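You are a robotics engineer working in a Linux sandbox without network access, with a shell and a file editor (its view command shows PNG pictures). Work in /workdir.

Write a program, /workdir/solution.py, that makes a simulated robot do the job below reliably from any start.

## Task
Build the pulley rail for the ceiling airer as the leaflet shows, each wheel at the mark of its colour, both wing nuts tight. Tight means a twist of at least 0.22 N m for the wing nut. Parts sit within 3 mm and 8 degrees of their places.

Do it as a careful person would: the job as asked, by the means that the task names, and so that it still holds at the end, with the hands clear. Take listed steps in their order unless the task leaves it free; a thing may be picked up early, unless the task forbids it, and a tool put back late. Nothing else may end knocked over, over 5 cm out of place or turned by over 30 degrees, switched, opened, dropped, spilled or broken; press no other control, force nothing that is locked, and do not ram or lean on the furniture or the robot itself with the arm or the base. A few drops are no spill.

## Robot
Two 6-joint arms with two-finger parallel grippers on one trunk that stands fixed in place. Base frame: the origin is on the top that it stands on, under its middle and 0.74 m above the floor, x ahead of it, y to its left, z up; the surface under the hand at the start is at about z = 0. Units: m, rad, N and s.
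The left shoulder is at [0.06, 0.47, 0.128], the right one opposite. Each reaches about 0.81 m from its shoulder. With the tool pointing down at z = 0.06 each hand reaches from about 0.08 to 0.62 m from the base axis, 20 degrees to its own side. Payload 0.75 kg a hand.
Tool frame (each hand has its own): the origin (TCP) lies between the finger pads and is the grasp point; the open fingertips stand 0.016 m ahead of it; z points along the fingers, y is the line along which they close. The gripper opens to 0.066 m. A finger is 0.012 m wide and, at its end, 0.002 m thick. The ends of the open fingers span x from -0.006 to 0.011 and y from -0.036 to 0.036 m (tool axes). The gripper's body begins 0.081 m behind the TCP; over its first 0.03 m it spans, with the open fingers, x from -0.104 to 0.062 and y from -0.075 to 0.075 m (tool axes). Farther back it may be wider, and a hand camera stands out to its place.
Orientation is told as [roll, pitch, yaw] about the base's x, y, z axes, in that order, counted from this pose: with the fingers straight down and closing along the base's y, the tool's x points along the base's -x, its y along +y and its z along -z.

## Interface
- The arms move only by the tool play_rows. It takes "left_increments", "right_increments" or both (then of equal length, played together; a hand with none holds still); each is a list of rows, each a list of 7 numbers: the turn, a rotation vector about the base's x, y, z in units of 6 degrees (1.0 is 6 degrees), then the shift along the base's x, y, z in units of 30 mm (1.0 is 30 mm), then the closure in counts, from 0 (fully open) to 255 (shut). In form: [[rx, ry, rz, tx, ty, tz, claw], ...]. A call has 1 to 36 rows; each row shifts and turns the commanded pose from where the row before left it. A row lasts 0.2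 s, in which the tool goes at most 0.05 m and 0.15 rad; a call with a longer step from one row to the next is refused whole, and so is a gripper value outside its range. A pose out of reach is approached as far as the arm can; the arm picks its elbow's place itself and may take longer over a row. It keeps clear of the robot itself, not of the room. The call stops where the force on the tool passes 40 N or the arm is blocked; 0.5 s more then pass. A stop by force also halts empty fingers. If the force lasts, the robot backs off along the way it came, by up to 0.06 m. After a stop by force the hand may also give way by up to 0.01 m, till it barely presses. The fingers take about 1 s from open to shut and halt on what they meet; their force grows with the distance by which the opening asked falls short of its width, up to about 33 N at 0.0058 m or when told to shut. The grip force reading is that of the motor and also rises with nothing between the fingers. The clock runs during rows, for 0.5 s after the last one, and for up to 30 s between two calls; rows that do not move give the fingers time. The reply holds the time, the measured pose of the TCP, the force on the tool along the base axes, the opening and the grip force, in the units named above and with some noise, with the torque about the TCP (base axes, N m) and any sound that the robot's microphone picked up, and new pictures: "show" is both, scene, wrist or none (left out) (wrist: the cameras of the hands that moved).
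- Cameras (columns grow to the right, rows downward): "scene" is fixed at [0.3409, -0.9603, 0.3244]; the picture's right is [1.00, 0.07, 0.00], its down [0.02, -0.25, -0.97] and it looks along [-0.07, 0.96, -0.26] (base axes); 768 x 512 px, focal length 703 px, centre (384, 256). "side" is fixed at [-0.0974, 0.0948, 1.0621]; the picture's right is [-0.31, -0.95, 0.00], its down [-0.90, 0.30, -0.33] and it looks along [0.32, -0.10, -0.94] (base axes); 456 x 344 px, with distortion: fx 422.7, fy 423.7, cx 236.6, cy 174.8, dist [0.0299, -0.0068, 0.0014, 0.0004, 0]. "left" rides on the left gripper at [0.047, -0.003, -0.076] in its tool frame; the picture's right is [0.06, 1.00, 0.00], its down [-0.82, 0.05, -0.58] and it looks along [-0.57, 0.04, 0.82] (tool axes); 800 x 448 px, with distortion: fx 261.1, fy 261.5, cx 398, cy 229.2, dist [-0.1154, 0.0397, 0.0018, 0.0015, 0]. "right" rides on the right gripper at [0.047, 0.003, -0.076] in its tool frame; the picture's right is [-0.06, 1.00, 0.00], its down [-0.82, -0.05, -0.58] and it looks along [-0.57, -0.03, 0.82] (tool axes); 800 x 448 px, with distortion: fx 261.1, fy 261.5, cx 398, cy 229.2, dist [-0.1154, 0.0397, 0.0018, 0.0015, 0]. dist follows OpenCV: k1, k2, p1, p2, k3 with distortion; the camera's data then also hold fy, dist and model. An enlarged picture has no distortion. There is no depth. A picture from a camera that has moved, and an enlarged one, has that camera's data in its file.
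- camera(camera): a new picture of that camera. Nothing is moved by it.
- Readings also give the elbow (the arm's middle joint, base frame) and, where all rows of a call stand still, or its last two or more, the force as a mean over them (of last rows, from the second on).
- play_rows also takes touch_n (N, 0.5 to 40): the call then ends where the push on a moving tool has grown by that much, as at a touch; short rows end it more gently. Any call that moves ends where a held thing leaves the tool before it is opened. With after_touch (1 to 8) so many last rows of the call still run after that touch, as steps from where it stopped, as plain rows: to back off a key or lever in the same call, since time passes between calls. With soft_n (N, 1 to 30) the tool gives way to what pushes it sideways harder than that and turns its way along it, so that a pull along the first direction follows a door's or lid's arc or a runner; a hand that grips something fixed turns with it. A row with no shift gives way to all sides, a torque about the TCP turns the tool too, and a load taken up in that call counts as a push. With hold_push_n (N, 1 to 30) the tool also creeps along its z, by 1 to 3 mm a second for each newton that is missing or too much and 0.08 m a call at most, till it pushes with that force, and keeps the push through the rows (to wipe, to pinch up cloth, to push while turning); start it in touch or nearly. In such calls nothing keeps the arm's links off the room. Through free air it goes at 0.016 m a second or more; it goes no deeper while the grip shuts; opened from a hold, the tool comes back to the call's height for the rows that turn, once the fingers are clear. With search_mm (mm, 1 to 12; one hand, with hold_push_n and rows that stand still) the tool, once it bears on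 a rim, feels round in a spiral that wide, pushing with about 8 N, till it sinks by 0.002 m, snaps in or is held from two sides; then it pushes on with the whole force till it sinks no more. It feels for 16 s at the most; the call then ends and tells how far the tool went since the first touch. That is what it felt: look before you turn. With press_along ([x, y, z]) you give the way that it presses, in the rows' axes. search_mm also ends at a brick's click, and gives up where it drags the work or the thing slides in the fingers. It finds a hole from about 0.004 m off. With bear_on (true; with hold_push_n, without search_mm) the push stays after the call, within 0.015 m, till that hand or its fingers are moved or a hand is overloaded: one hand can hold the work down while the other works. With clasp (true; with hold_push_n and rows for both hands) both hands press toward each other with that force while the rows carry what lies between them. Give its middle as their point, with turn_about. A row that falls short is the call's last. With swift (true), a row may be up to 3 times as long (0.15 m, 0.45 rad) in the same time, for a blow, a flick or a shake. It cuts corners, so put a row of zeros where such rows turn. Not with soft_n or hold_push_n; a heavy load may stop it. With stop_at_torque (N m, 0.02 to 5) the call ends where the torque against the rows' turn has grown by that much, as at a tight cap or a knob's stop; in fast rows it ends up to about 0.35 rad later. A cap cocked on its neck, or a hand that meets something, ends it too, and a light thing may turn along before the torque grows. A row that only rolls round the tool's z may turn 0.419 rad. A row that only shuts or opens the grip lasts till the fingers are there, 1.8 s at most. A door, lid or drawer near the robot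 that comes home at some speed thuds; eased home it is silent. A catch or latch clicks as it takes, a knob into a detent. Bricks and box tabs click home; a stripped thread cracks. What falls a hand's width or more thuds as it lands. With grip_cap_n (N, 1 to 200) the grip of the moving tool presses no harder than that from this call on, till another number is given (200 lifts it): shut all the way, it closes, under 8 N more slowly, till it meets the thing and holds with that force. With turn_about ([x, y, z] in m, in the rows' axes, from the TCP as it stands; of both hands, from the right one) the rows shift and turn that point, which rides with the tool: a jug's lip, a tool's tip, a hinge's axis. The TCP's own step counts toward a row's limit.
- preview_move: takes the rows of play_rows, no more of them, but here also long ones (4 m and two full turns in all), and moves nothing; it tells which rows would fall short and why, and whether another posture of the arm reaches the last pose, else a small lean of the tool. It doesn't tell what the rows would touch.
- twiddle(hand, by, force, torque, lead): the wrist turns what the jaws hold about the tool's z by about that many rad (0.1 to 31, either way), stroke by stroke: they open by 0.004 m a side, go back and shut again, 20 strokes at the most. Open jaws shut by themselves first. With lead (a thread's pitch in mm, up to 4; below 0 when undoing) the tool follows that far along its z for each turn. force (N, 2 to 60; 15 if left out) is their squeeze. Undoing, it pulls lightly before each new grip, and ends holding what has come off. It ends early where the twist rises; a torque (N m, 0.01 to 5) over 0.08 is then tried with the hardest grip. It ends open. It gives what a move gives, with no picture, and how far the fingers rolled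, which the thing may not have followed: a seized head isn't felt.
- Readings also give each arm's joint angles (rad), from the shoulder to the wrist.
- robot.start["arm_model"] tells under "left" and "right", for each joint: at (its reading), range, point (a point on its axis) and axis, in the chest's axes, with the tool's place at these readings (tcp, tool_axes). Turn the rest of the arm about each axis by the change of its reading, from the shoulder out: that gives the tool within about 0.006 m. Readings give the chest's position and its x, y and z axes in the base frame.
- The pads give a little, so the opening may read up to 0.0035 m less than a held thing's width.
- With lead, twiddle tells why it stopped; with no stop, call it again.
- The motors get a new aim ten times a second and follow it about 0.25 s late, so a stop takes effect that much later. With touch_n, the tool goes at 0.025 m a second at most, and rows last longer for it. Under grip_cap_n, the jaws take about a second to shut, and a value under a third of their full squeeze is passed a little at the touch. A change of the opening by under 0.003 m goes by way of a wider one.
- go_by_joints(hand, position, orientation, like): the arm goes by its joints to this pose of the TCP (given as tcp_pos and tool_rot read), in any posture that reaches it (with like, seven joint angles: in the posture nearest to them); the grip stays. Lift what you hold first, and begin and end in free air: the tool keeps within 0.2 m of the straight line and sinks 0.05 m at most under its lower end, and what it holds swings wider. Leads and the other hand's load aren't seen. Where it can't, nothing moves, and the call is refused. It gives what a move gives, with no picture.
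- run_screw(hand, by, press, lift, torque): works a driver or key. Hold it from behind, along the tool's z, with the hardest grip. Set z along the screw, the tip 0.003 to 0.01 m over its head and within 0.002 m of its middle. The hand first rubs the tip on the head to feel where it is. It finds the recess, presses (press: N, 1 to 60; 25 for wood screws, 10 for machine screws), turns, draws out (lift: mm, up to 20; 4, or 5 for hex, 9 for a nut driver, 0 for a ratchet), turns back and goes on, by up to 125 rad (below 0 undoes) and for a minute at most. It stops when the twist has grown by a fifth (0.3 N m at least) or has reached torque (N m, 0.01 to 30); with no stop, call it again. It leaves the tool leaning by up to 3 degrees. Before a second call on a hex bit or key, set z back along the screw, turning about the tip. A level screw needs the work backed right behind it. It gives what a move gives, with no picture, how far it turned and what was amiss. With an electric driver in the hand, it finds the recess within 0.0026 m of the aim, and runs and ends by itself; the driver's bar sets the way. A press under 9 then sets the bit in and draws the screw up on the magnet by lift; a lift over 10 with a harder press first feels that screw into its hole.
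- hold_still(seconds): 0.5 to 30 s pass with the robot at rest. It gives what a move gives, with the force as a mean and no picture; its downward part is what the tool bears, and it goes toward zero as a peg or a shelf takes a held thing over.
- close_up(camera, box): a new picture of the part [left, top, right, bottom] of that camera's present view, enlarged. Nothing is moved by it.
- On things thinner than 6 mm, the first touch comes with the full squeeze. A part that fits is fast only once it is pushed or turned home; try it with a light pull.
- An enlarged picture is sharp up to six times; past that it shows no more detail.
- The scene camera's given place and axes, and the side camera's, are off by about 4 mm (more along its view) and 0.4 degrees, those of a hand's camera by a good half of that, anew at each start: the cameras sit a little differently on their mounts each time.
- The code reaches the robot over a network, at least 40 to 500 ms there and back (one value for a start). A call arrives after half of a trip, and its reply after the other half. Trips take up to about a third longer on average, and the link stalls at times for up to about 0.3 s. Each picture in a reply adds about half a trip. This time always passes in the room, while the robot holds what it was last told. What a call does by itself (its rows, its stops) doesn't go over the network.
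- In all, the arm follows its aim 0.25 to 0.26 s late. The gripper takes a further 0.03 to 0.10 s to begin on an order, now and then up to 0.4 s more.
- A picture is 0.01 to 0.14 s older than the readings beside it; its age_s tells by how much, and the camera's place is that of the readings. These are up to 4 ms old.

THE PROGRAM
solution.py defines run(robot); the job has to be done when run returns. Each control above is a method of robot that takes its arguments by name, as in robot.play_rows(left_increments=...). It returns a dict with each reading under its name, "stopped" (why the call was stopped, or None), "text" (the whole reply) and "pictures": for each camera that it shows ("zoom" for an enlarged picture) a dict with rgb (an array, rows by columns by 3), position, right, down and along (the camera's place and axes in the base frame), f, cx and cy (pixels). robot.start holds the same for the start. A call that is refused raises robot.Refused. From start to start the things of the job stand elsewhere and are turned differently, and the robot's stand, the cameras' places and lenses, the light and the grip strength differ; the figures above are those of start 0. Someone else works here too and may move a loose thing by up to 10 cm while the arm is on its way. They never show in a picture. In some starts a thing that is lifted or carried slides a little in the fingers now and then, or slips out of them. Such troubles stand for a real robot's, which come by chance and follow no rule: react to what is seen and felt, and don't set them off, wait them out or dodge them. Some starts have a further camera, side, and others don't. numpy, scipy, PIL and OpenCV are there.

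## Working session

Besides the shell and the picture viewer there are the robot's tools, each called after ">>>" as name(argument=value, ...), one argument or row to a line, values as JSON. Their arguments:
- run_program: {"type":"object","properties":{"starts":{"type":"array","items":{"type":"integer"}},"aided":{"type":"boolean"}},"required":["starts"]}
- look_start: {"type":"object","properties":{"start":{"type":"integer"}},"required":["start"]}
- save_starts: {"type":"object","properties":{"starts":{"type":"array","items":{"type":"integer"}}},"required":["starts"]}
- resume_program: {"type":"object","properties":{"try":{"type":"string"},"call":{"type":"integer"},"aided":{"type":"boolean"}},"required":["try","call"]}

Start 0 reads:
t: 0.0
left_tcp_pos: [0.3453, 0.068, 0.2051]
left_tool_rot: [0.017, 0.014, -0.007]
left_contact_force: [0.6, 0.1, 0.1]
left_torque: [0.02, 0.02, -0.03]
left_finger_gap: 0.0661
left_grasp_force: 0.0
left_joint angles: [0.953, 0.522, 0.0, 0.895, 0.002, 1.749, 0.946]
left_elbow: [0.1784, 0.306, 0.3574]
right_tcp_pos: [0.2862, -0.2072, 0.3031]
right_tool_rot: [-0.014, 0.014, 0.005]
right_contact_force: [0.2, 0.2, -0.5]
right_torque: [0.0, 0.03, 0.05]
right_finger_gap: 0.066
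right_grasp_force: 0.1
right_joint angles: [0.859, 0.002, 0.0, 1.316, 0.002, 1.843, 0.853]
right_elbow: [0.098, -0.4235, 0.4296]
chest position: [-0.0001, 0.0, 0.128]
chest axes: [[1.0, -0.0002, 0.0], [0.0002, 1.0, 0.0], [0.0, 0.0, 1.0]]
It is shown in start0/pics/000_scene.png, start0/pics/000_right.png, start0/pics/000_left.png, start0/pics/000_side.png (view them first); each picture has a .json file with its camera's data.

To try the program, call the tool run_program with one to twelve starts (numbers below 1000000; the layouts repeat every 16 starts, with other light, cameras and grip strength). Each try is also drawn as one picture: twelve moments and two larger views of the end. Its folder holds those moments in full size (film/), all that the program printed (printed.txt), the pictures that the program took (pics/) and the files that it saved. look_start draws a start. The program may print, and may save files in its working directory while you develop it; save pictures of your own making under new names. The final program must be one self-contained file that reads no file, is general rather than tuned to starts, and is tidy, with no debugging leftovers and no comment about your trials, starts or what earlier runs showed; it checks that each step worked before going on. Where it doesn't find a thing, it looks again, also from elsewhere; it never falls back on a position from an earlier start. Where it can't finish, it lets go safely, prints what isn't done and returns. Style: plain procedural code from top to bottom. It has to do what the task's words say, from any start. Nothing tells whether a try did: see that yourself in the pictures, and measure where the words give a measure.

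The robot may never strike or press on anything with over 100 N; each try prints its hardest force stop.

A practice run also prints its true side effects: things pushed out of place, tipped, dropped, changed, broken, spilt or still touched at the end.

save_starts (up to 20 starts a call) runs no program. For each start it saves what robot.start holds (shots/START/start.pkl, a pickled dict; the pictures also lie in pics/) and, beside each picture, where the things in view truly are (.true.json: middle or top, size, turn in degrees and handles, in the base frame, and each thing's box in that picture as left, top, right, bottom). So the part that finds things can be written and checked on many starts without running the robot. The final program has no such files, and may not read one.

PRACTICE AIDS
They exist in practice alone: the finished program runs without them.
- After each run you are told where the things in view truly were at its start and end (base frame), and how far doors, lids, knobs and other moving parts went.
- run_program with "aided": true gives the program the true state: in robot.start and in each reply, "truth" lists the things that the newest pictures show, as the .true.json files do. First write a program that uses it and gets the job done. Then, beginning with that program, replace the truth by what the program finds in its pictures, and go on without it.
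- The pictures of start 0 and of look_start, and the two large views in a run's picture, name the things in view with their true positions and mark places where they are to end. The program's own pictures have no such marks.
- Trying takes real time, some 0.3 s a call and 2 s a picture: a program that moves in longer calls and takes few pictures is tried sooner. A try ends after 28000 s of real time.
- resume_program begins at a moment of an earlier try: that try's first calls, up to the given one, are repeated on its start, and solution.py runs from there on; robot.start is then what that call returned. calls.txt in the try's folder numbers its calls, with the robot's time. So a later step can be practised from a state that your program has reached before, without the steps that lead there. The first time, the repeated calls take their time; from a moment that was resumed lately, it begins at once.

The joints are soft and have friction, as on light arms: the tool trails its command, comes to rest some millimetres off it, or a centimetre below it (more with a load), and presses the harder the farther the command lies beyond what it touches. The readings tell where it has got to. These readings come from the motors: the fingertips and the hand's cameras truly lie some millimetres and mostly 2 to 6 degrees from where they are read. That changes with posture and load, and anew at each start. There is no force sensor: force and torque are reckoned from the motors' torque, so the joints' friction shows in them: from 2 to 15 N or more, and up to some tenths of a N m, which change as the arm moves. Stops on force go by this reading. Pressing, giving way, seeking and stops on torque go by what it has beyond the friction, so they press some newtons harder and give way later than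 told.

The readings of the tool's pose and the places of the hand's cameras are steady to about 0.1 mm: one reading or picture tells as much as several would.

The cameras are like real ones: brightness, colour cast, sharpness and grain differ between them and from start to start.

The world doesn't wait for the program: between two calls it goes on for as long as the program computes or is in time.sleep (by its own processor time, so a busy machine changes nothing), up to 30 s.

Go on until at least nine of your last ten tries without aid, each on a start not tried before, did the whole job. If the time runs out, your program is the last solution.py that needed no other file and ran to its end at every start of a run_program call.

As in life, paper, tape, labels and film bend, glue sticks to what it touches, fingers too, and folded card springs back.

```bash
cd /workdir; ls -laR . | head -60; nproc; python3 -c "import cv2, numpy, scipy; print(cv2.__version__, numpy.__version__, scipy.__version__)"
```

```text
.:
total 16
drwxr-xr-x  4 agent agent 4096 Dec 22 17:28 .
drwxr-xr-x 22 root  root  4096 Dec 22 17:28 ..
drwxr-xr-x  2 agent agent 4096 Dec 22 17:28 pics
drwxr-xr-x  3 agent agent 4096 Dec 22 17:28 start0

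./pics:
total 8
drwxr-xr-x 2 agent agent 4096 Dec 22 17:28 .
drwxr-xr-x 4 agent agent 4096 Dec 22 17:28 ..

./start0:
total 12
drwxr-xr-x 3 agent agent 4096 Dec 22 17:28 .
drwxr-xr-x 4 agent agent 4096 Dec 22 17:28 ..
drwxr-xr-x 2 agent agent 4096 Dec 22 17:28 pics

./start0/pics:
total 1664
drwxr-xr-x 2 agent agent   4096 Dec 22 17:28 .
drwxr-xr-x 3 agent agent   4096 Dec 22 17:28 ..
-rw-r--r-- 1 agent agent    273 Jan  1  1970 000_left.json
-rw-r--r-- 1 agent agent 458679 Jan  1  1970 000_left.png
-rw-r--r-- 1 agent agent    276 Jan  1  1970 000_right.json
-rw-r--r-- 1 agent agent 446446 Jan  1  1970 000_right.png
-rw-r--r-- 1 agent agent    196 Jan  1  1970 000_scene.json
-rw-r--r-- 1 agent agent 523182 Jan  1  1970 000_scene.png
-rw-r--r-- 1 agent agent    278 Jan  1  1970 000_side.json
-rw-r--r-- 1 agent agent 246614 Jan  1  1970 000_side.png
2
4.12.0 2.3.5 1.16.1
```

View /workdir/start0/pics/000_scene.png

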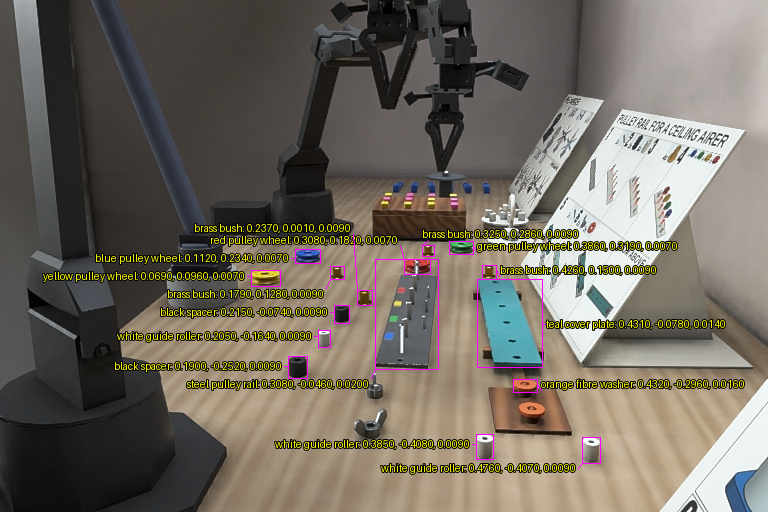

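View /workdir/start0/pics/000_right.png

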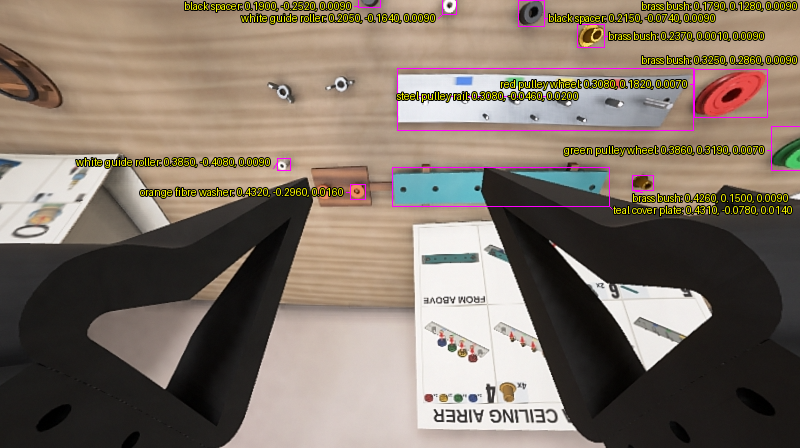

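View /workdir/start0/pics/000_left.png

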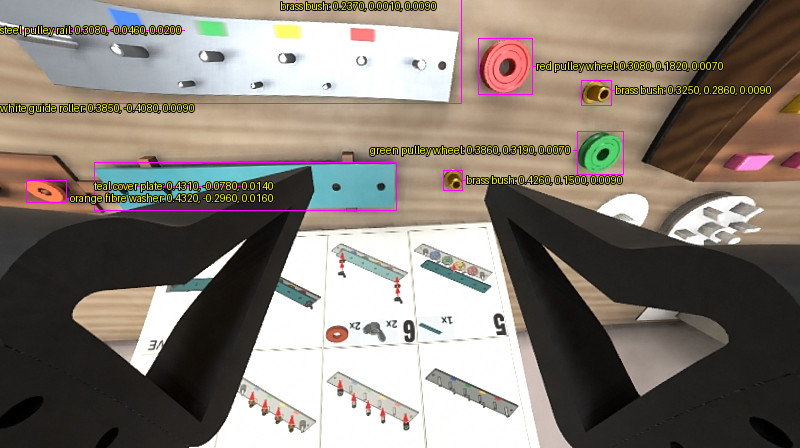

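View /workdir/start0/pics/000_side.png

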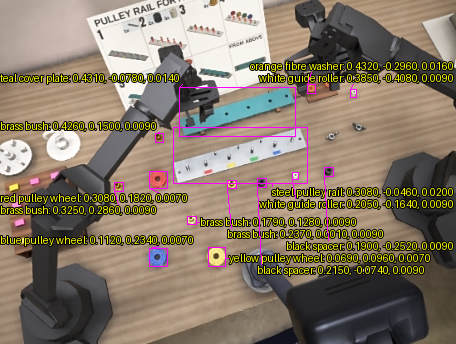

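>>> save_starts(
  starts=[0,1,2,3,4,5,6,7,8,9,10,11,12,13,14,15],
)

```text
shots/0: start.pkl, pics/000_scene.true.json, pics/000_right.true.json, pics/000_left.true.json, pics/000_side.true.json
shots/1: start.pkl, pics/000_scene.true.json, pics/000_right.true.json, pics/000_left.true.json, pics/000_side.true.json
shots/2: start.pkl, pics/000_scene.true.json, pics/000_right.true.json, pics/000_left.true.json, pics/000_side.true.json
shots/3: start.pkl, pics/000_scene.true.json, pics/000_right.true.json, pics/000_left.true.json, pics/000_side.true.json
shots/4: start.pkl, pics/000_scene.true.json, pics/000_right.true.json, pics/000_left.true.json, pics/000_side.true.json
shots/5: start.pkl, pics/000_scene.true.json, pics/000_right.true.json, pics/000_left.true.json, pics/000_side.true.json
shots/6: start.pkl, pics/000_scene.true.json, pics/000_right.true.json, pics/000_left.true.json, pics/000_side.true.json
shots/7: start.pkl, pics/000_scene.true.json, pics/000_right.true.json, pics/000_left.true.json, pics/000_side.true.json
shots/8: start.pkl, pics/000_scene.true.json, pics/000_right.true.json, pics/000_left.true.json, pics/000_side.true.json
shots/9: start.pkl, pics/000_scene.true.json, pics/000_right.true.json, pics/000_left.true.json, pics/000_side.true.json
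shots/10: start.pkl, pics/000_scene.true.json, pics/000_right.true.json, pics/000_left.true.json, pics/000_side.true.json
shots/11: start.pkl, pics/000_scene.true.json, pics/000_right.true.json, pics/000_left.true.json, pics/000_side.true.json
shots/12: start.pkl, pics/000_scene.true.json, pics/000_right.true.json, pics/000_left.true.json, pics/000_side.true.json
shots/13: start.pkl, pics/000_scene.true.json, pics/000_right.true.json, pics/000_left.true.json, pics/000_side.true.json
shots/14: start.pkl, pics/000_scene.true.json, pics/000_right.true.json, pics/000_left.true.json, pics/000_side.true.json
shots/15: start.pkl, pics/000_scene.true.json, pics/000_right.true.json, pics/000_left.true.json, pics/000_side.true.json
```

```bash
cd /workdir; cat start0/pics/*.json; echo; ls -R shots | head -40; free -g; which gcc g++ clang; pip list 2>/dev/null
```

```text
{"position": [0.3011, 0.064, 0.2821], "right": [-0.0548, 0.9983, 0.0182], "down": [0.8244, 0.035, 0.5649], "along": [0.5634, 0.0459, -0.825], "f": 261.1, "cx": 398.0, "cy": 229.2, "fy": 261.5, "dist": [-0.1154, 0.0397, 0.0018, 0.0015, 0], "model": "radial", "age_s": 0.094}{"position": [0.24, -0.203, 0.3797], "right": [0.0526, 0.9985, -0.0151], "down": [0.8246, -0.0349, 0.5646], "along": [0.5632, -0.0421, -0.8253], "f": 261.1, "cx": 398.0, "cy": 229.2, "fy": 261.5, "dist": [-0.1154, 0.0397, 0.0018, 0.0015, 0], "model": "radial", "age_s": 0.093}{"position": [0.3409, -0.9603, 0.3244], "right": [0.9975, 0.0709, 0.0], "down": [0.0181, -0.2543, -0.967], "along": [-0.0685, 0.9645, -0.255], "f": 703.4, "cx": 384.0, "cy": 256.0, "age_s": 0.112}{"position": [-0.0974, 0.0948, 1.0621], "right": [-0.3134, -0.9496, 0.0], "down": [-0.8956, 0.2956, -0.3325], "along": [0.3157, -0.1042, -0.9431], "f": 422.7, "cx": 236.6, "cy": 174.8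, "fy": 423.7, "dist": [0.0299, -0.0068, 0.0014, 0.0004, 0], "model": "radial", "age_s": 0.103}
shots:
0
1
10
11
12
13
14
15
2
3
4
5
6
7
8
9

shots/0:
pics
start.pkl

shots/0/pics:
000_left.json
000_left.png
000_left.true.json
000_right.json
000_right.png
000_right.true.json
000_scene.json
000_scene.png
000_scene.true.json
000_side.json
000_side.png
000_side.true.json

shots/1:
pics
start.pkl

               total        used        free      shared  buff/cache   available
Mem:               3           0           3           0           0           3
Swap:              0           0           0which: no gcc in (/usr/local/sbin:/usr/local/bin:/usr/sbin:/usr/bin:/sbin:/bin)
which: no g++ in (/usr/local/sbin:/usr/local/bin:/usr/sbin:/usr/bin:/sbin:/bin)
which: no clang in (/usr/local/sbin:/usr/local/bin:/usr/sbin:/usr/bin:/sbin:/bin)
```

```bash
cd /workdir; python3 -c "
import pickle,json
s=pickle.load(open('shots/0/start.pkl','rb'))
for k,v in s.items():
    if k=='pictures':
        for c,p in v.items(): print(c,{a:(b.shape if hasattr(b,'shape') else b) for a,b in p.items()})
    else: print(k,repr(v))
"; for c in scene right left side; do echo; echo $c; cat shots/0/pics/000_$c.true.json; done; python3 -c "import torch" ; python3 -c "import matplotlib"; python3 -c "import sklearn"; python3 -c "import numba"; python3 --version
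```

```text
stopped None
text 't: 0.0\nleft_tcp_pos: [0.3453, 0.068, 0.2051]\nleft_tool_rot: [0.017, 0.014, -0.007]\nleft_contact_force: [0.6, 0.1, 0.1]\nleft_torque: [0.02, 0.02, -0.03]\nleft_finger_gap: 0.0661\nleft_grasp_force: 0.0\nleft_joint angles: [0.953, 0.522, 0.0, 0.895, 0.002, 1.749, 0.946]\nleft_elbow: [0.1784, 0.306, 0.3574]\nright_tcp_pos: [0.2862, -0.2072, 0.3031]\nright_tool_rot: [-0.014, 0.014, 0.005]\nright_contact_force: [0.2, 0.2, -0.5]\nright_torque: [0.0, 0.03, 0.05]\nright_finger_gap: 0.066\nright_grasp_force: 0.1\nright_joint angles: [0.859, 0.002, 0.0, 1.316, 0.002, 1.843, 0.853]\nright_elbow: [0.098, -0.4235, 0.4296]\nchest position: [-0.0001, 0.0, 0.128]\nchest axes: [[1.0, -0.0002, 0.0], [0.0002, 1.0, 0.0], [0.0, 0.0, 1.0]]'
t 0.0
left_tcp_pos [0.3453, 0.068, 0.2051]
left_tool_rot [0.017, 0.014, -0.007]
left_contact_force [0.6, 0.1, 0.1]
left_torque [0.02, 0.02, -0.03]
left_finger_gap 0.0661
left_grasp_force 0.0
left_joint angles [0.953, 0.522, 0.0, 0.895, 0.002, 1.749, 0.946]
left_elbow [0.1784, 0.306, 0.3574]
right_tcp_pos [0.2862, -0.2072, 0.3031]
right_tool_rot [-0.014, 0.014, 0.005]
right_contact_force [0.2, 0.2, -0.5]
right_torque [0.0, 0.03, 0.05]
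right_finger_gap 0.066
right_grasp_force 0.1
right_joint angles [0.859, 0.002, 0.0, 1.316, 0.002, 1.843, 0.853]
right_elbow [0.098, -0.4235, 0.4296]
chest position [-0.0001, 0.0, 0.128]
chest axes [[1.0, -0.0002, 0.0], [0.0002, 1.0, 0.0], [0.0, 0.0, 1.0]]
scene {'position': (3,), 'right': (3,), 'down': (3,), 'along': (3,), 'f': 703.4, 'cx': 384.0, 'cy': 256.0, 'age_s': 0.112, 'rgb': (512, 768, 3)}
right {'position': (3,), 'right': (3,), 'down': (3,), 'along': (3,), 'f': 261.1, 'cx': 398.0, 'cy': 229.2, 'fy': 261.5, 'dist': (5,), 'model': 'radial', 'age_s': 0.093, 'rgb': (448, 800, 3)}
left {'position': (3,), 'right': (3,), 'down': (3,), 'along': (3,), 'f': 261.1, 'cx': 398.0, 'cy': 229.2, 'fy': 261.5, 'dist': (5,), 'model': 'radial', 'age_s': 0.094, 'rgb': (448, 800, 3)}
side {'position': (3,), 'right': (3,), 'down': (3,), 'along': (3,), 'f': 422.7, 'cx': 236.6, 'cy': 174.8, 'fy': 423.7, 'dist': (5,), 'model': 'radial', 'age_s': 0.103, 'rgb': (344, 456, 3)}
arm_model {'left': {'at': [0.95312, 0.52116, 0.0, 0.89518, 0.00087, 1.74847, 0.94632], 'range': [[-3.05433, 3.05433], [-1.81514, 1.22173], [0.0, 0.0], [0.03491, 3.10669], [-3.05433, 3.05433], [-1.8326, 2.19911], [-3.05433, 3.05433]], 'point': [[0.06, 0.47, -0.048], [0.06, 0.47, 0.0], [0.06, 0.47, 0.0], [0.1764, 0.3061, 0.2306], [0.2909, 0.145, 0.2614], [0.3481, 0.0645, 0.2768], [0.3466, 0.0664, 0.172]], 'axis': [[0.0, 0.0, -1.0], [0.8152, 0.5792, 0.0], [0.0, 0.0, 0.0], [0.8152, 0.5792, 0.0], [-0.5722, 0.8055, -0.154], [0.8153, 0.579, -0.0009], [0.0141, -0.0183, 0.9997]], 'slides': [False, False, False, False, False, False, False], 'tcp': [0.3454, 0.0681, 0.0771], 'tool_axes': [[-0.9999, 0.006, 0.0134], [0.0062, 0.9998, 0.0182], [-0.0133, 0.0183, -0.9997]]}, 'right': {'at': [0.85923, 0.00209, 0.0, 1.31615, 0.00192, 1.84324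, 0.85312], 'range': [[-3.05433, 3.05433], [-1.81514, 1.22173], [0.0, 0.0], [0.03491, 3.10669], [-3.05433, 3.05433], [-1.8326, 2.19911], [-3.05433, 3.05433]], 'point': [[0.06, -0.47, -0.048], [0.06, -0.47, 0.0], [0.06, -0.47, 0.0], [0.0993, -0.4244, 0.2999], [0.2258, -0.2777, 0.3499], [0.289, -0.2044, 0.3748], [0.2875, -0.2059, 0.2701]], 'axis': [[0.0, 0.0, 1.0], [-0.7573, 0.653, 0.0], [0.0, 0.0, 0.0], [-0.7573, 0.653, 0.0], [0.6323, 0.7333, 0.2498], [-0.7577, 0.6527, 0.0019], [-0.0144, -0.0139, -0.9998]], 'slides': [False, False, False, False, False, False, False], 'tcp': [0.2862, -0.2072, 0.1751], 'tool_axes': [[-0.9999, -0.0057, 0.0137], [-0.0059, 0.9999, -0.0138], [-0.0136, -0.0139, -0.9998]]}}

scene
{"time_s": 0.0, "things": [{"name": "steel pulley rail", "centre": [0.308, -0.046, 0.02], "size": [0.36, 0.06, 0.04], "yaw": -92.0, "tilt": 0, "foot_top_z": [0.0, 0.041], "box": [375, 259, 438, 369]}, {"name": "white guide roller", "centre": [0.205, -0.164, 0.009], "size": [0.014, 0.014, 0.017], "yaw": 131.0, "tilt": 0, "foot_top_z": [0.0, 0.017], "box": [318, 330, 330, 347]}, {"name": "white guide roller", "centre": [0.385, -0.408, 0.009], "size": [0.014, 0.014, 0.017], "yaw": -20.0, "tilt": 0, "foot_top_z": [0.0, 0.017], "box": [476, 434, 493, 459]}, {"name": "white guide roller", "centre": [0.476, -0.407, 0.009], "size": [0.014, 0.014, 0.017], "yaw": 46.0, "tilt": 0, "foot_top_z": [0.0, 0.017], "box": [582, 437, 600, 463]}, {"name": "brass bush", "centre": [0.179, 0.128, 0.009], "size": [0.022, 0.022, 0.018], "yaw": -45.0, "tilt": 0, "foot_top_z": [0.0, 0.018], "box": [330, 266, 344, 279]}, {"name": "red pulley wheel", "centre": [0.308, 0.182, 0.007], "size": [0.044, 0.044, 0.014], "yaw": -115.0, "tilt": 0, "foot_top_z": [0.0, 0.014], "box": [404, 259, 430, 274]}, {"name":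 "brass bush", "centre": [0.325, 0.286, 0.009], "size": [0.022, 0.022, 0.018], "yaw": 27.0, "tilt": 0, "foot_top_z": [0.0, 0.018], "box": [422, 245, 434, 256]}, {"name": "yellow pulley wheel", "centre": [0.069, 0.096, 0.007], "size": [0.044, 0.044, 0.014], "yaw": -121.0, "tilt": 0, "foot_top_z": [0.0, 0.014], "box": [251, 270, 280, 286]}, {"name": "brass bush", "centre": [0.237, 0.001, 0.009], "size": [0.022, 0.022, 0.018], "yaw": 139.0, "tilt": 0, "foot_top_z": [0.0, 0.018], "box": [357, 290, 372, 305]}, {"name": "green pulley wheel", "centre": [0.386, 0.319, 0.007], "size": [0.044, 0.044, 0.014], "yaw": 168.0, "tilt": 0, "foot_top_z": [0.0, 0.014], "box": [449, 241, 473, 254]}, {"name": "brass bush", "centre": [0.426, 0.15, 0.009], "size": [0.022, 0.022, 0.018], "yaw": 123.0, "tilt": 0, "foot_top_z": [0.0, 0.018], "box": [482, 265, 496, 279]}, {"name": "blue pulley wheel", "centre": [0.112, 0.234, 0.007], "size": [0.044, 0.044, 0.014], "yaw": 12.0, "tilt": 0, "foot_top_z": [0.0, 0.014], "box": [295, 249, 320, 263]}, {"name": "teal cover plate", "centre": [0.431, -0.078, 0.014], "size": [0.32, 0.052, 0.004], "yaw": -90.0, "tilt": 0, "foot_top_z": [0.012, 0.016], "box": [477, 279, 542, 367]}, {"name": "black spacer", "centre": [0.19, -0.252, 0.009], "size": [0.02, 0.02, 0.018], "yaw": 164.0, "tilt": 0, "foot_top_z": [0.0, 0.018], "box": [288, 356, 307, 378]}, {"name": "orange fibre washer", "centre": [0.432, -0.296, 0.016], "size": [0.024, 0.024, 0.004], "yaw": -90.0, "tilt": 0, "foot_top_z": [0.014, 0.018], "box": [513, 379, 537, 392]}, {"name": "black spacer", "centre": [0.215, -0.074, 0.009], "size": [0.02, 0.02, 0.018], "yaw": -156.0, "tilt": 0, "foot_top_z": [0.0, 0.018], "box": [334, 305, 349, 323]}]}
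right
{"time_s": 0.0, "things": [{"name": "steel pulley rail", "centre": [0.308, -0.046, 0.02], "size": [0.36, 0.06, 0.04], "yaw": -92.0, "tilt": 0, "foot_top_z": [0.0, 0.041], "box": [397, 68, 693, 130]}, {"name": "white guide roller", "centre": [0.205, -0.164, 0.009], "size": [0.014, 0.014, 0.017], "yaw": 131.0, "tilt": 0, "foot_top_z": [0.0, 0.017], "box": [442, -3, 456, 14]}, {"name": "white guide roller", "centre": [0.385, -0.408, 0.009], "size": [0.014, 0.014, 0.017], "yaw": -20.0, "tilt": 0, "foot_top_z": [0.0, 0.017], "box": [277, 158, 290, 170]}, {"name": "white guide roller", "centre": [0.476, -0.407, 0.009], "size": [0.014, 0.014, 0.017], "yaw": 46.0, "tilt": 0, "foot_top_z": [0.0, 0.017]}, {"name": "brass bush", "centre": [0.179, 0.128, 0.009], "size": [0.022, 0.022, 0.018], "yaw": -45.0, "tilt": 0, "foot_top_z": [0.0, 0.018], "box": [777, -143, 886, -65]}, {"name": "red pulley wheel", "centre": [0.308, 0.182, 0.007], "size": [0.044, 0.044, 0.014], "yaw": -115.0, "tilt": 0, "foot_top_z": [0.0, 0.014], "box": [694, 69, 767, 117]}, {"name": "brass bush", "centre": [0.325, 0.286, 0.009], "size": [0.022, 0.022, 0.018], "yaw": 27.0, "tilt": 0, "foot_top_z": [0.0, 0.018], "box": [811, 77, 885, 108]}, {"name": "yellow pulley wheel", "centre": [0.069, 0.096, 0.007], "size": [0.044, 0.044, 0.014], "yaw": -121.0, "tilt": 0, "foot_top_z": [0.0, 0.014]}, {"name": "brass bush", "centre": [0.237, 0.001, 0.009], "size": [0.022, 0.022, 0.018], "yaw": 139.0, "tilt": 0, "foot_top_z": [0.0, 0.018], "box": [577, 24, 604, 47]}, {"name": "green pulley wheel", "centre": [0.386, 0.319, 0.007], "size": [0.044, 0.044, 0.014], "yaw": 168.0, "tilt": 0, "foot_top_z": [0.0, 0.014], "box": [771, 126, 868, 170]}, {"name": "brass bush", "centre": [0.426, 0.15, 0.009], "size": [0.022, 0.022,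 0.018], "yaw": 123.0, "tilt": 0, "foot_top_z": [0.0, 0.018], "box": [632, 175, 653, 190]}, {"name": "blue pulley wheel", "centre": [0.112, 0.234, 0.007], "size": [0.044, 0.044, 0.014], "yaw": 12.0, "tilt": 0, "foot_top_z": [0.0, 0.014]}, {"name": "teal cover plate", "centre": [0.431, -0.078, 0.014], "size": [0.32, 0.052, 0.004], "yaw": -90.0, "tilt": 0, "foot_top_z": [0.012, 0.016], "box": [392, 167, 609, 206]}, {"name": "black spacer", "centre": [0.19, -0.252, 0.009], "size": [0.02, 0.02, 0.018], "yaw": 164.0, "tilt": 0, "foot_top_z": [0.0, 0.018], "box": [358, -19, 380, 7]}, {"name": "orange fibre washer", "centre": [0.432, -0.296, 0.016], "size": [0.024, 0.024, 0.004], "yaw": -90.0, "tilt": 0, "foot_top_z": [0.014, 0.018], "box": [350, 184, 365, 199]}, {"name": "black spacer", "centre": [0.215, -0.074, 0.009], "size": [0.02, 0.02, 0.018], "yaw": -156.0, "tilt": 0, "foot_top_z": [0.0, 0.018], "box": [518, 0, 544, 26]}]}
left
{"time_s": 0.0, "things": [{"name": "steel pulley rail", "centre": [0.308, -0.046, 0.02], "size": [0.36, 0.06, 0.04], "yaw": -92.0, "tilt": 0, "foot_top_z": [0.0, 0.041], "box": [-69, -45, 461, 103]}, {"name": "white guide roller", "centre": [0.205, -0.164, 0.009], "size": [0.014, 0.014, 0.017], "yaw": 131.0, "tilt": 0, "foot_top_z": [0.0, 0.017]}, {"name": "white guide roller", "centre": [0.385, -0.408, 0.009], "size": [0.014, 0.014, 0.017], "yaw": -20.0, "tilt": 0, "foot_top_z": [0.0, 0.017], "box": [-381, 89, -214, 133]}, {"name": "white guide roller", "centre": [0.476, -0.407, 0.009], "size": [0.014, 0.014, 0.017], "yaw": 46.0, "tilt": 0, "foot_top_z": [0.0, 0.017]}, {"name": "brass bush", "centre": [0.179, 0.128, 0.009], "size": [0.022, 0.022, 0.018], "yaw": -45.0, "tilt": 0, "foot_top_z": [0.0, 0.018]}, {"name": "red pulley wheel", "centre":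 [0.308, 0.182, 0.007], "size": [0.044, 0.044, 0.014], "yaw": -115.0, "tilt": 0, "foot_top_z": [0.0, 0.014], "box": [478, 38, 532, 94]}, {"name": "brass bush", "centre": [0.325, 0.286, 0.009], "size": [0.022, 0.022, 0.018], "yaw": 27.0, "tilt": 0, "foot_top_z": [0.0, 0.018], "box": [581, 80, 611, 105]}, {"name": "yellow pulley wheel", "centre": [0.069, 0.096, 0.007], "size": [0.044, 0.044, 0.014], "yaw": -121.0, "tilt": 0, "foot_top_z": [0.0, 0.014]}, {"name": "brass bush", "centre": [0.237, 0.001, 0.009], "size": [0.022, 0.022, 0.018], "yaw": 139.0, "tilt": 0, "foot_top_z": [0.0, 0.018], "box": [280, -61, 312, -25]}, {"name": "green pulley wheel", "centre": [0.386, 0.319, 0.007], "size": [0.044, 0.044, 0.014], "yaw": 168.0, "tilt": 0, "foot_top_z": [0.0, 0.014], "box": [577, 131, 623, 174]}, {"name": "brass bush", "centre": [0.426, 0.15, 0.009], "size": [0.022, 0.022, 0.018], "yaw": 123.0, "tilt": 0, "foot_top_z": [0.0, 0.018], "box": [443, 170, 462, 190]}, {"name": "blue pulley wheel", "centre": [0.112, 0.234, 0.007], "size": [0.044, 0.044, 0.014], "yaw": 12.0, "tilt": 0, "foot_top_z": [0.0, 0.014]}, {"name": "teal cover plate", "centre": [0.431, -0.078, 0.014], "size": [0.32, 0.052, 0.004], "yaw": -90.0, "tilt": 0, "foot_top_z": [0.012, 0.016], "box": [94, 162, 396, 210]}, {"name": "black spacer", "centre": [0.19, -0.252, 0.009], "size": [0.02, 0.02, 0.018], "yaw": 164.0, "tilt": 0, "foot_top_z": [0.0, 0.018]}, {"name": "orange fibre washer", "centre": [0.432, -0.296, 0.016], "size": [0.024, 0.024, 0.004], "yaw": -90.0, "tilt": 0, "foot_top_z": [0.014, 0.018], "box": [26, 180, 66, 202]}, {"name": "black spacer", "centre": [0.215, -0.074, 0.009], "size": [0.02, 0.02, 0.018], "yaw": -156.0, "tilt": 0, "foot_top_z": [0.0, 0.018]}]}
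side
{"time_s": 0.0, "things": [{"name": "steel pulley rail", "centre": [0.308, -0.046, 0.02], "size": [0.36, 0.06, 0.04], "yaw": -92.0, "tilt": 0, "foot_top_z": [0.0, 0.041], "box": [173, 127, 307, 183]}, {"name": "white guide roller", "centre": [0.205, -0.164, 0.009], "size": [0.014, 0.014, 0.017], "yaw": 131.0, "tilt": 0, "foot_top_z": [0.0, 0.017], "box": [292, 172, 298, 179]}, {"name": "white guide roller", "centre": [0.385, -0.408, 0.009], "size": [0.014, 0.014, 0.017], "yaw": -20.0, "tilt": 0, "foot_top_z": [0.0, 0.017], "box": [350, 89, 356, 97]}, {"name": "white guide roller", "centre": [0.476, -0.407, 0.009], "size": [0.014, 0.014, 0.017], "yaw": 46.0, "tilt": 0, "foot_top_z": [0.0, 0.017]}, {"name": "brass bush", "centre": [0.179, 0.128, 0.009], "size": [0.022, 0.022, 0.018], "yaw": -45.0, "tilt": 0, "foot_top_z": [0.0, 0.018], "box": [187, 216, 196, 224]}, {"name": "red pulley wheel", "centre": [0.308, 0.182, 0.007], "size": [0.044, 0.044, 0.014], "yaw": -115.0, "tilt": 0, "foot_top_z": [0.0, 0.014], "box": [149, 171, 167, 188]}, {"name": "brass bush", "centre": [0.325, 0.286, 0.009], "size": [0.022, 0.022, 0.018], "yaw": 27.0, "tilt": 0, "foot_top_z": [0.0, 0.018], "box": [114, 182, 123, 191]}, {"name": "yellow pulley wheel", "centre": [0.069, 0.096, 0.007], "size": [0.044, 0.044, 0.014], "yaw": -121.0, "tilt": 0, "foot_top_z": [0.0, 0.014], "box": [208, 247, 225, 266]}, {"name": "brass bush", "centre": [0.237, 0.001, 0.009], "size": [0.022, 0.022, 0.018], "yaw": 139.0, "tilt": 0, "foot_top_z": [0.0, 0.018], "box": [227, 180, 236, 188]}, {"name": "green pulley wheel", "centre": [0.386, 0.319, 0.007], "size": [0.044, 0.044, 0.014], "yaw": 168.0, "tilt": 0, "foot_top_z": [0.0, 0.014]}, {"name": "brass bush", "centre": [0.426, 0.15, 0.009], "size": [0.022, 0.022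, 0.018], "yaw": 123.0, "tilt": 0, "foot_top_z": [0.0, 0.018], "box": [155, 133, 163, 142]}, {"name": "blue pulley wheel", "centre": [0.112, 0.234, 0.007], "size": [0.044, 0.044, 0.014], "yaw": 12.0, "tilt": 0, "foot_top_z": [0.0, 0.014], "box": [149, 248, 167, 266]}, {"name": "teal cover plate", "centre": [0.431, -0.078, 0.014], "size": [0.32, 0.052, 0.004], "yaw": -90.0, "tilt": 0, "foot_top_z": [0.012, 0.016], "box": [179, 87, 295, 136]}, {"name": "black spacer", "centre": [0.19, -0.252, 0.009], "size": [0.02, 0.02, 0.018], "yaw": 164.0, "tilt": 0, "foot_top_z": [0.0, 0.018], "box": [324, 167, 333, 176]}, {"name": "orange fibre washer", "centre": [0.432, -0.296, 0.016], "size": [0.024, 0.024, 0.004], "yaw": -90.0, "tilt": 0, "foot_top_z": [0.014, 0.018], "box": [307, 84, 315, 93]}, {"name": "black spacer", "centre": [0.215, -0.074, 0.009], "size": [0.02, 0.02, 0.018], "yaw": -156.0, "tilt": 0, "foot_top_z": [0.0, 0.018], "box": [257, 178, 266, 187]}]}Python 3.13.15Traceback (most recent call last):
  File "<string>", line 1, in <module>
    import torch
ModuleNotFoundError: No module named 'torch'
Traceback (most recent call last):
  File "<string>", line 1, in <module>
    import matplotlib
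ModuleNotFoundError: No module named 'matplotlib'
Traceback (most recent call last):
  File "<string>", line 1, in <module>
    import sklearn
ModuleNotFoundError: No module named 'sklearn'
Traceback (most recent call last):
  File "<string>", line 1, in <module>
    import numba
ModuleNotFoundError: No module named 'numba'
```

```bash
cd /workdir; mkdir -p tmp; cat > mont.py <<'E'
import sys,cv2,numpy as np
def mont(files,cols,scale=1.0,out='tmp/m.png',labels=None,crop=None):
    ims=[cv2.imread(f) if isinstance(f,str) else f for f in files]
    if crop: ims=[i[crop[1]:crop[3],crop[0]:crop[2]] for i in ims]
    ims=[cv2.resize(i,None,fx=scale,fy=scale,interpolation=cv2.INTER_AREA if scale<1 else cv2.INTER_CUBIC) for i in ims]
    h=max(i.shape[0] for i in ims);w=max(i.shape[1] for i in ims)
    rows=(len(ims)+cols-1)//cols
    M=np.zeros((rows*h,cols*w,3),np.uint8)
    for k,i in enumerate(ims):
        i=i.copy()
        if labels: cv2.putText(i,str(labels[k]),(4,16),0,0.5,(0,255,255),1)
        M[k//cols*h:k//cols*h+i.shape[0],k%cols*w:k%cols*w+i.shape[1]]=i
    cv2.imwrite(out,M)
E
python3 -c "
from mont import *
mont([f'shots/{i}/pics/000_scene.png' for i in range(0,6)],2,1.0,'tmp/m1.png',list(range(0,6)))
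mont([f'shots/{i}/pics/000_side.png' for i in range(0,16)],4,1.0,'tmp/m2.png',list(range(0,16)))
"
```

```text
(no output)
```

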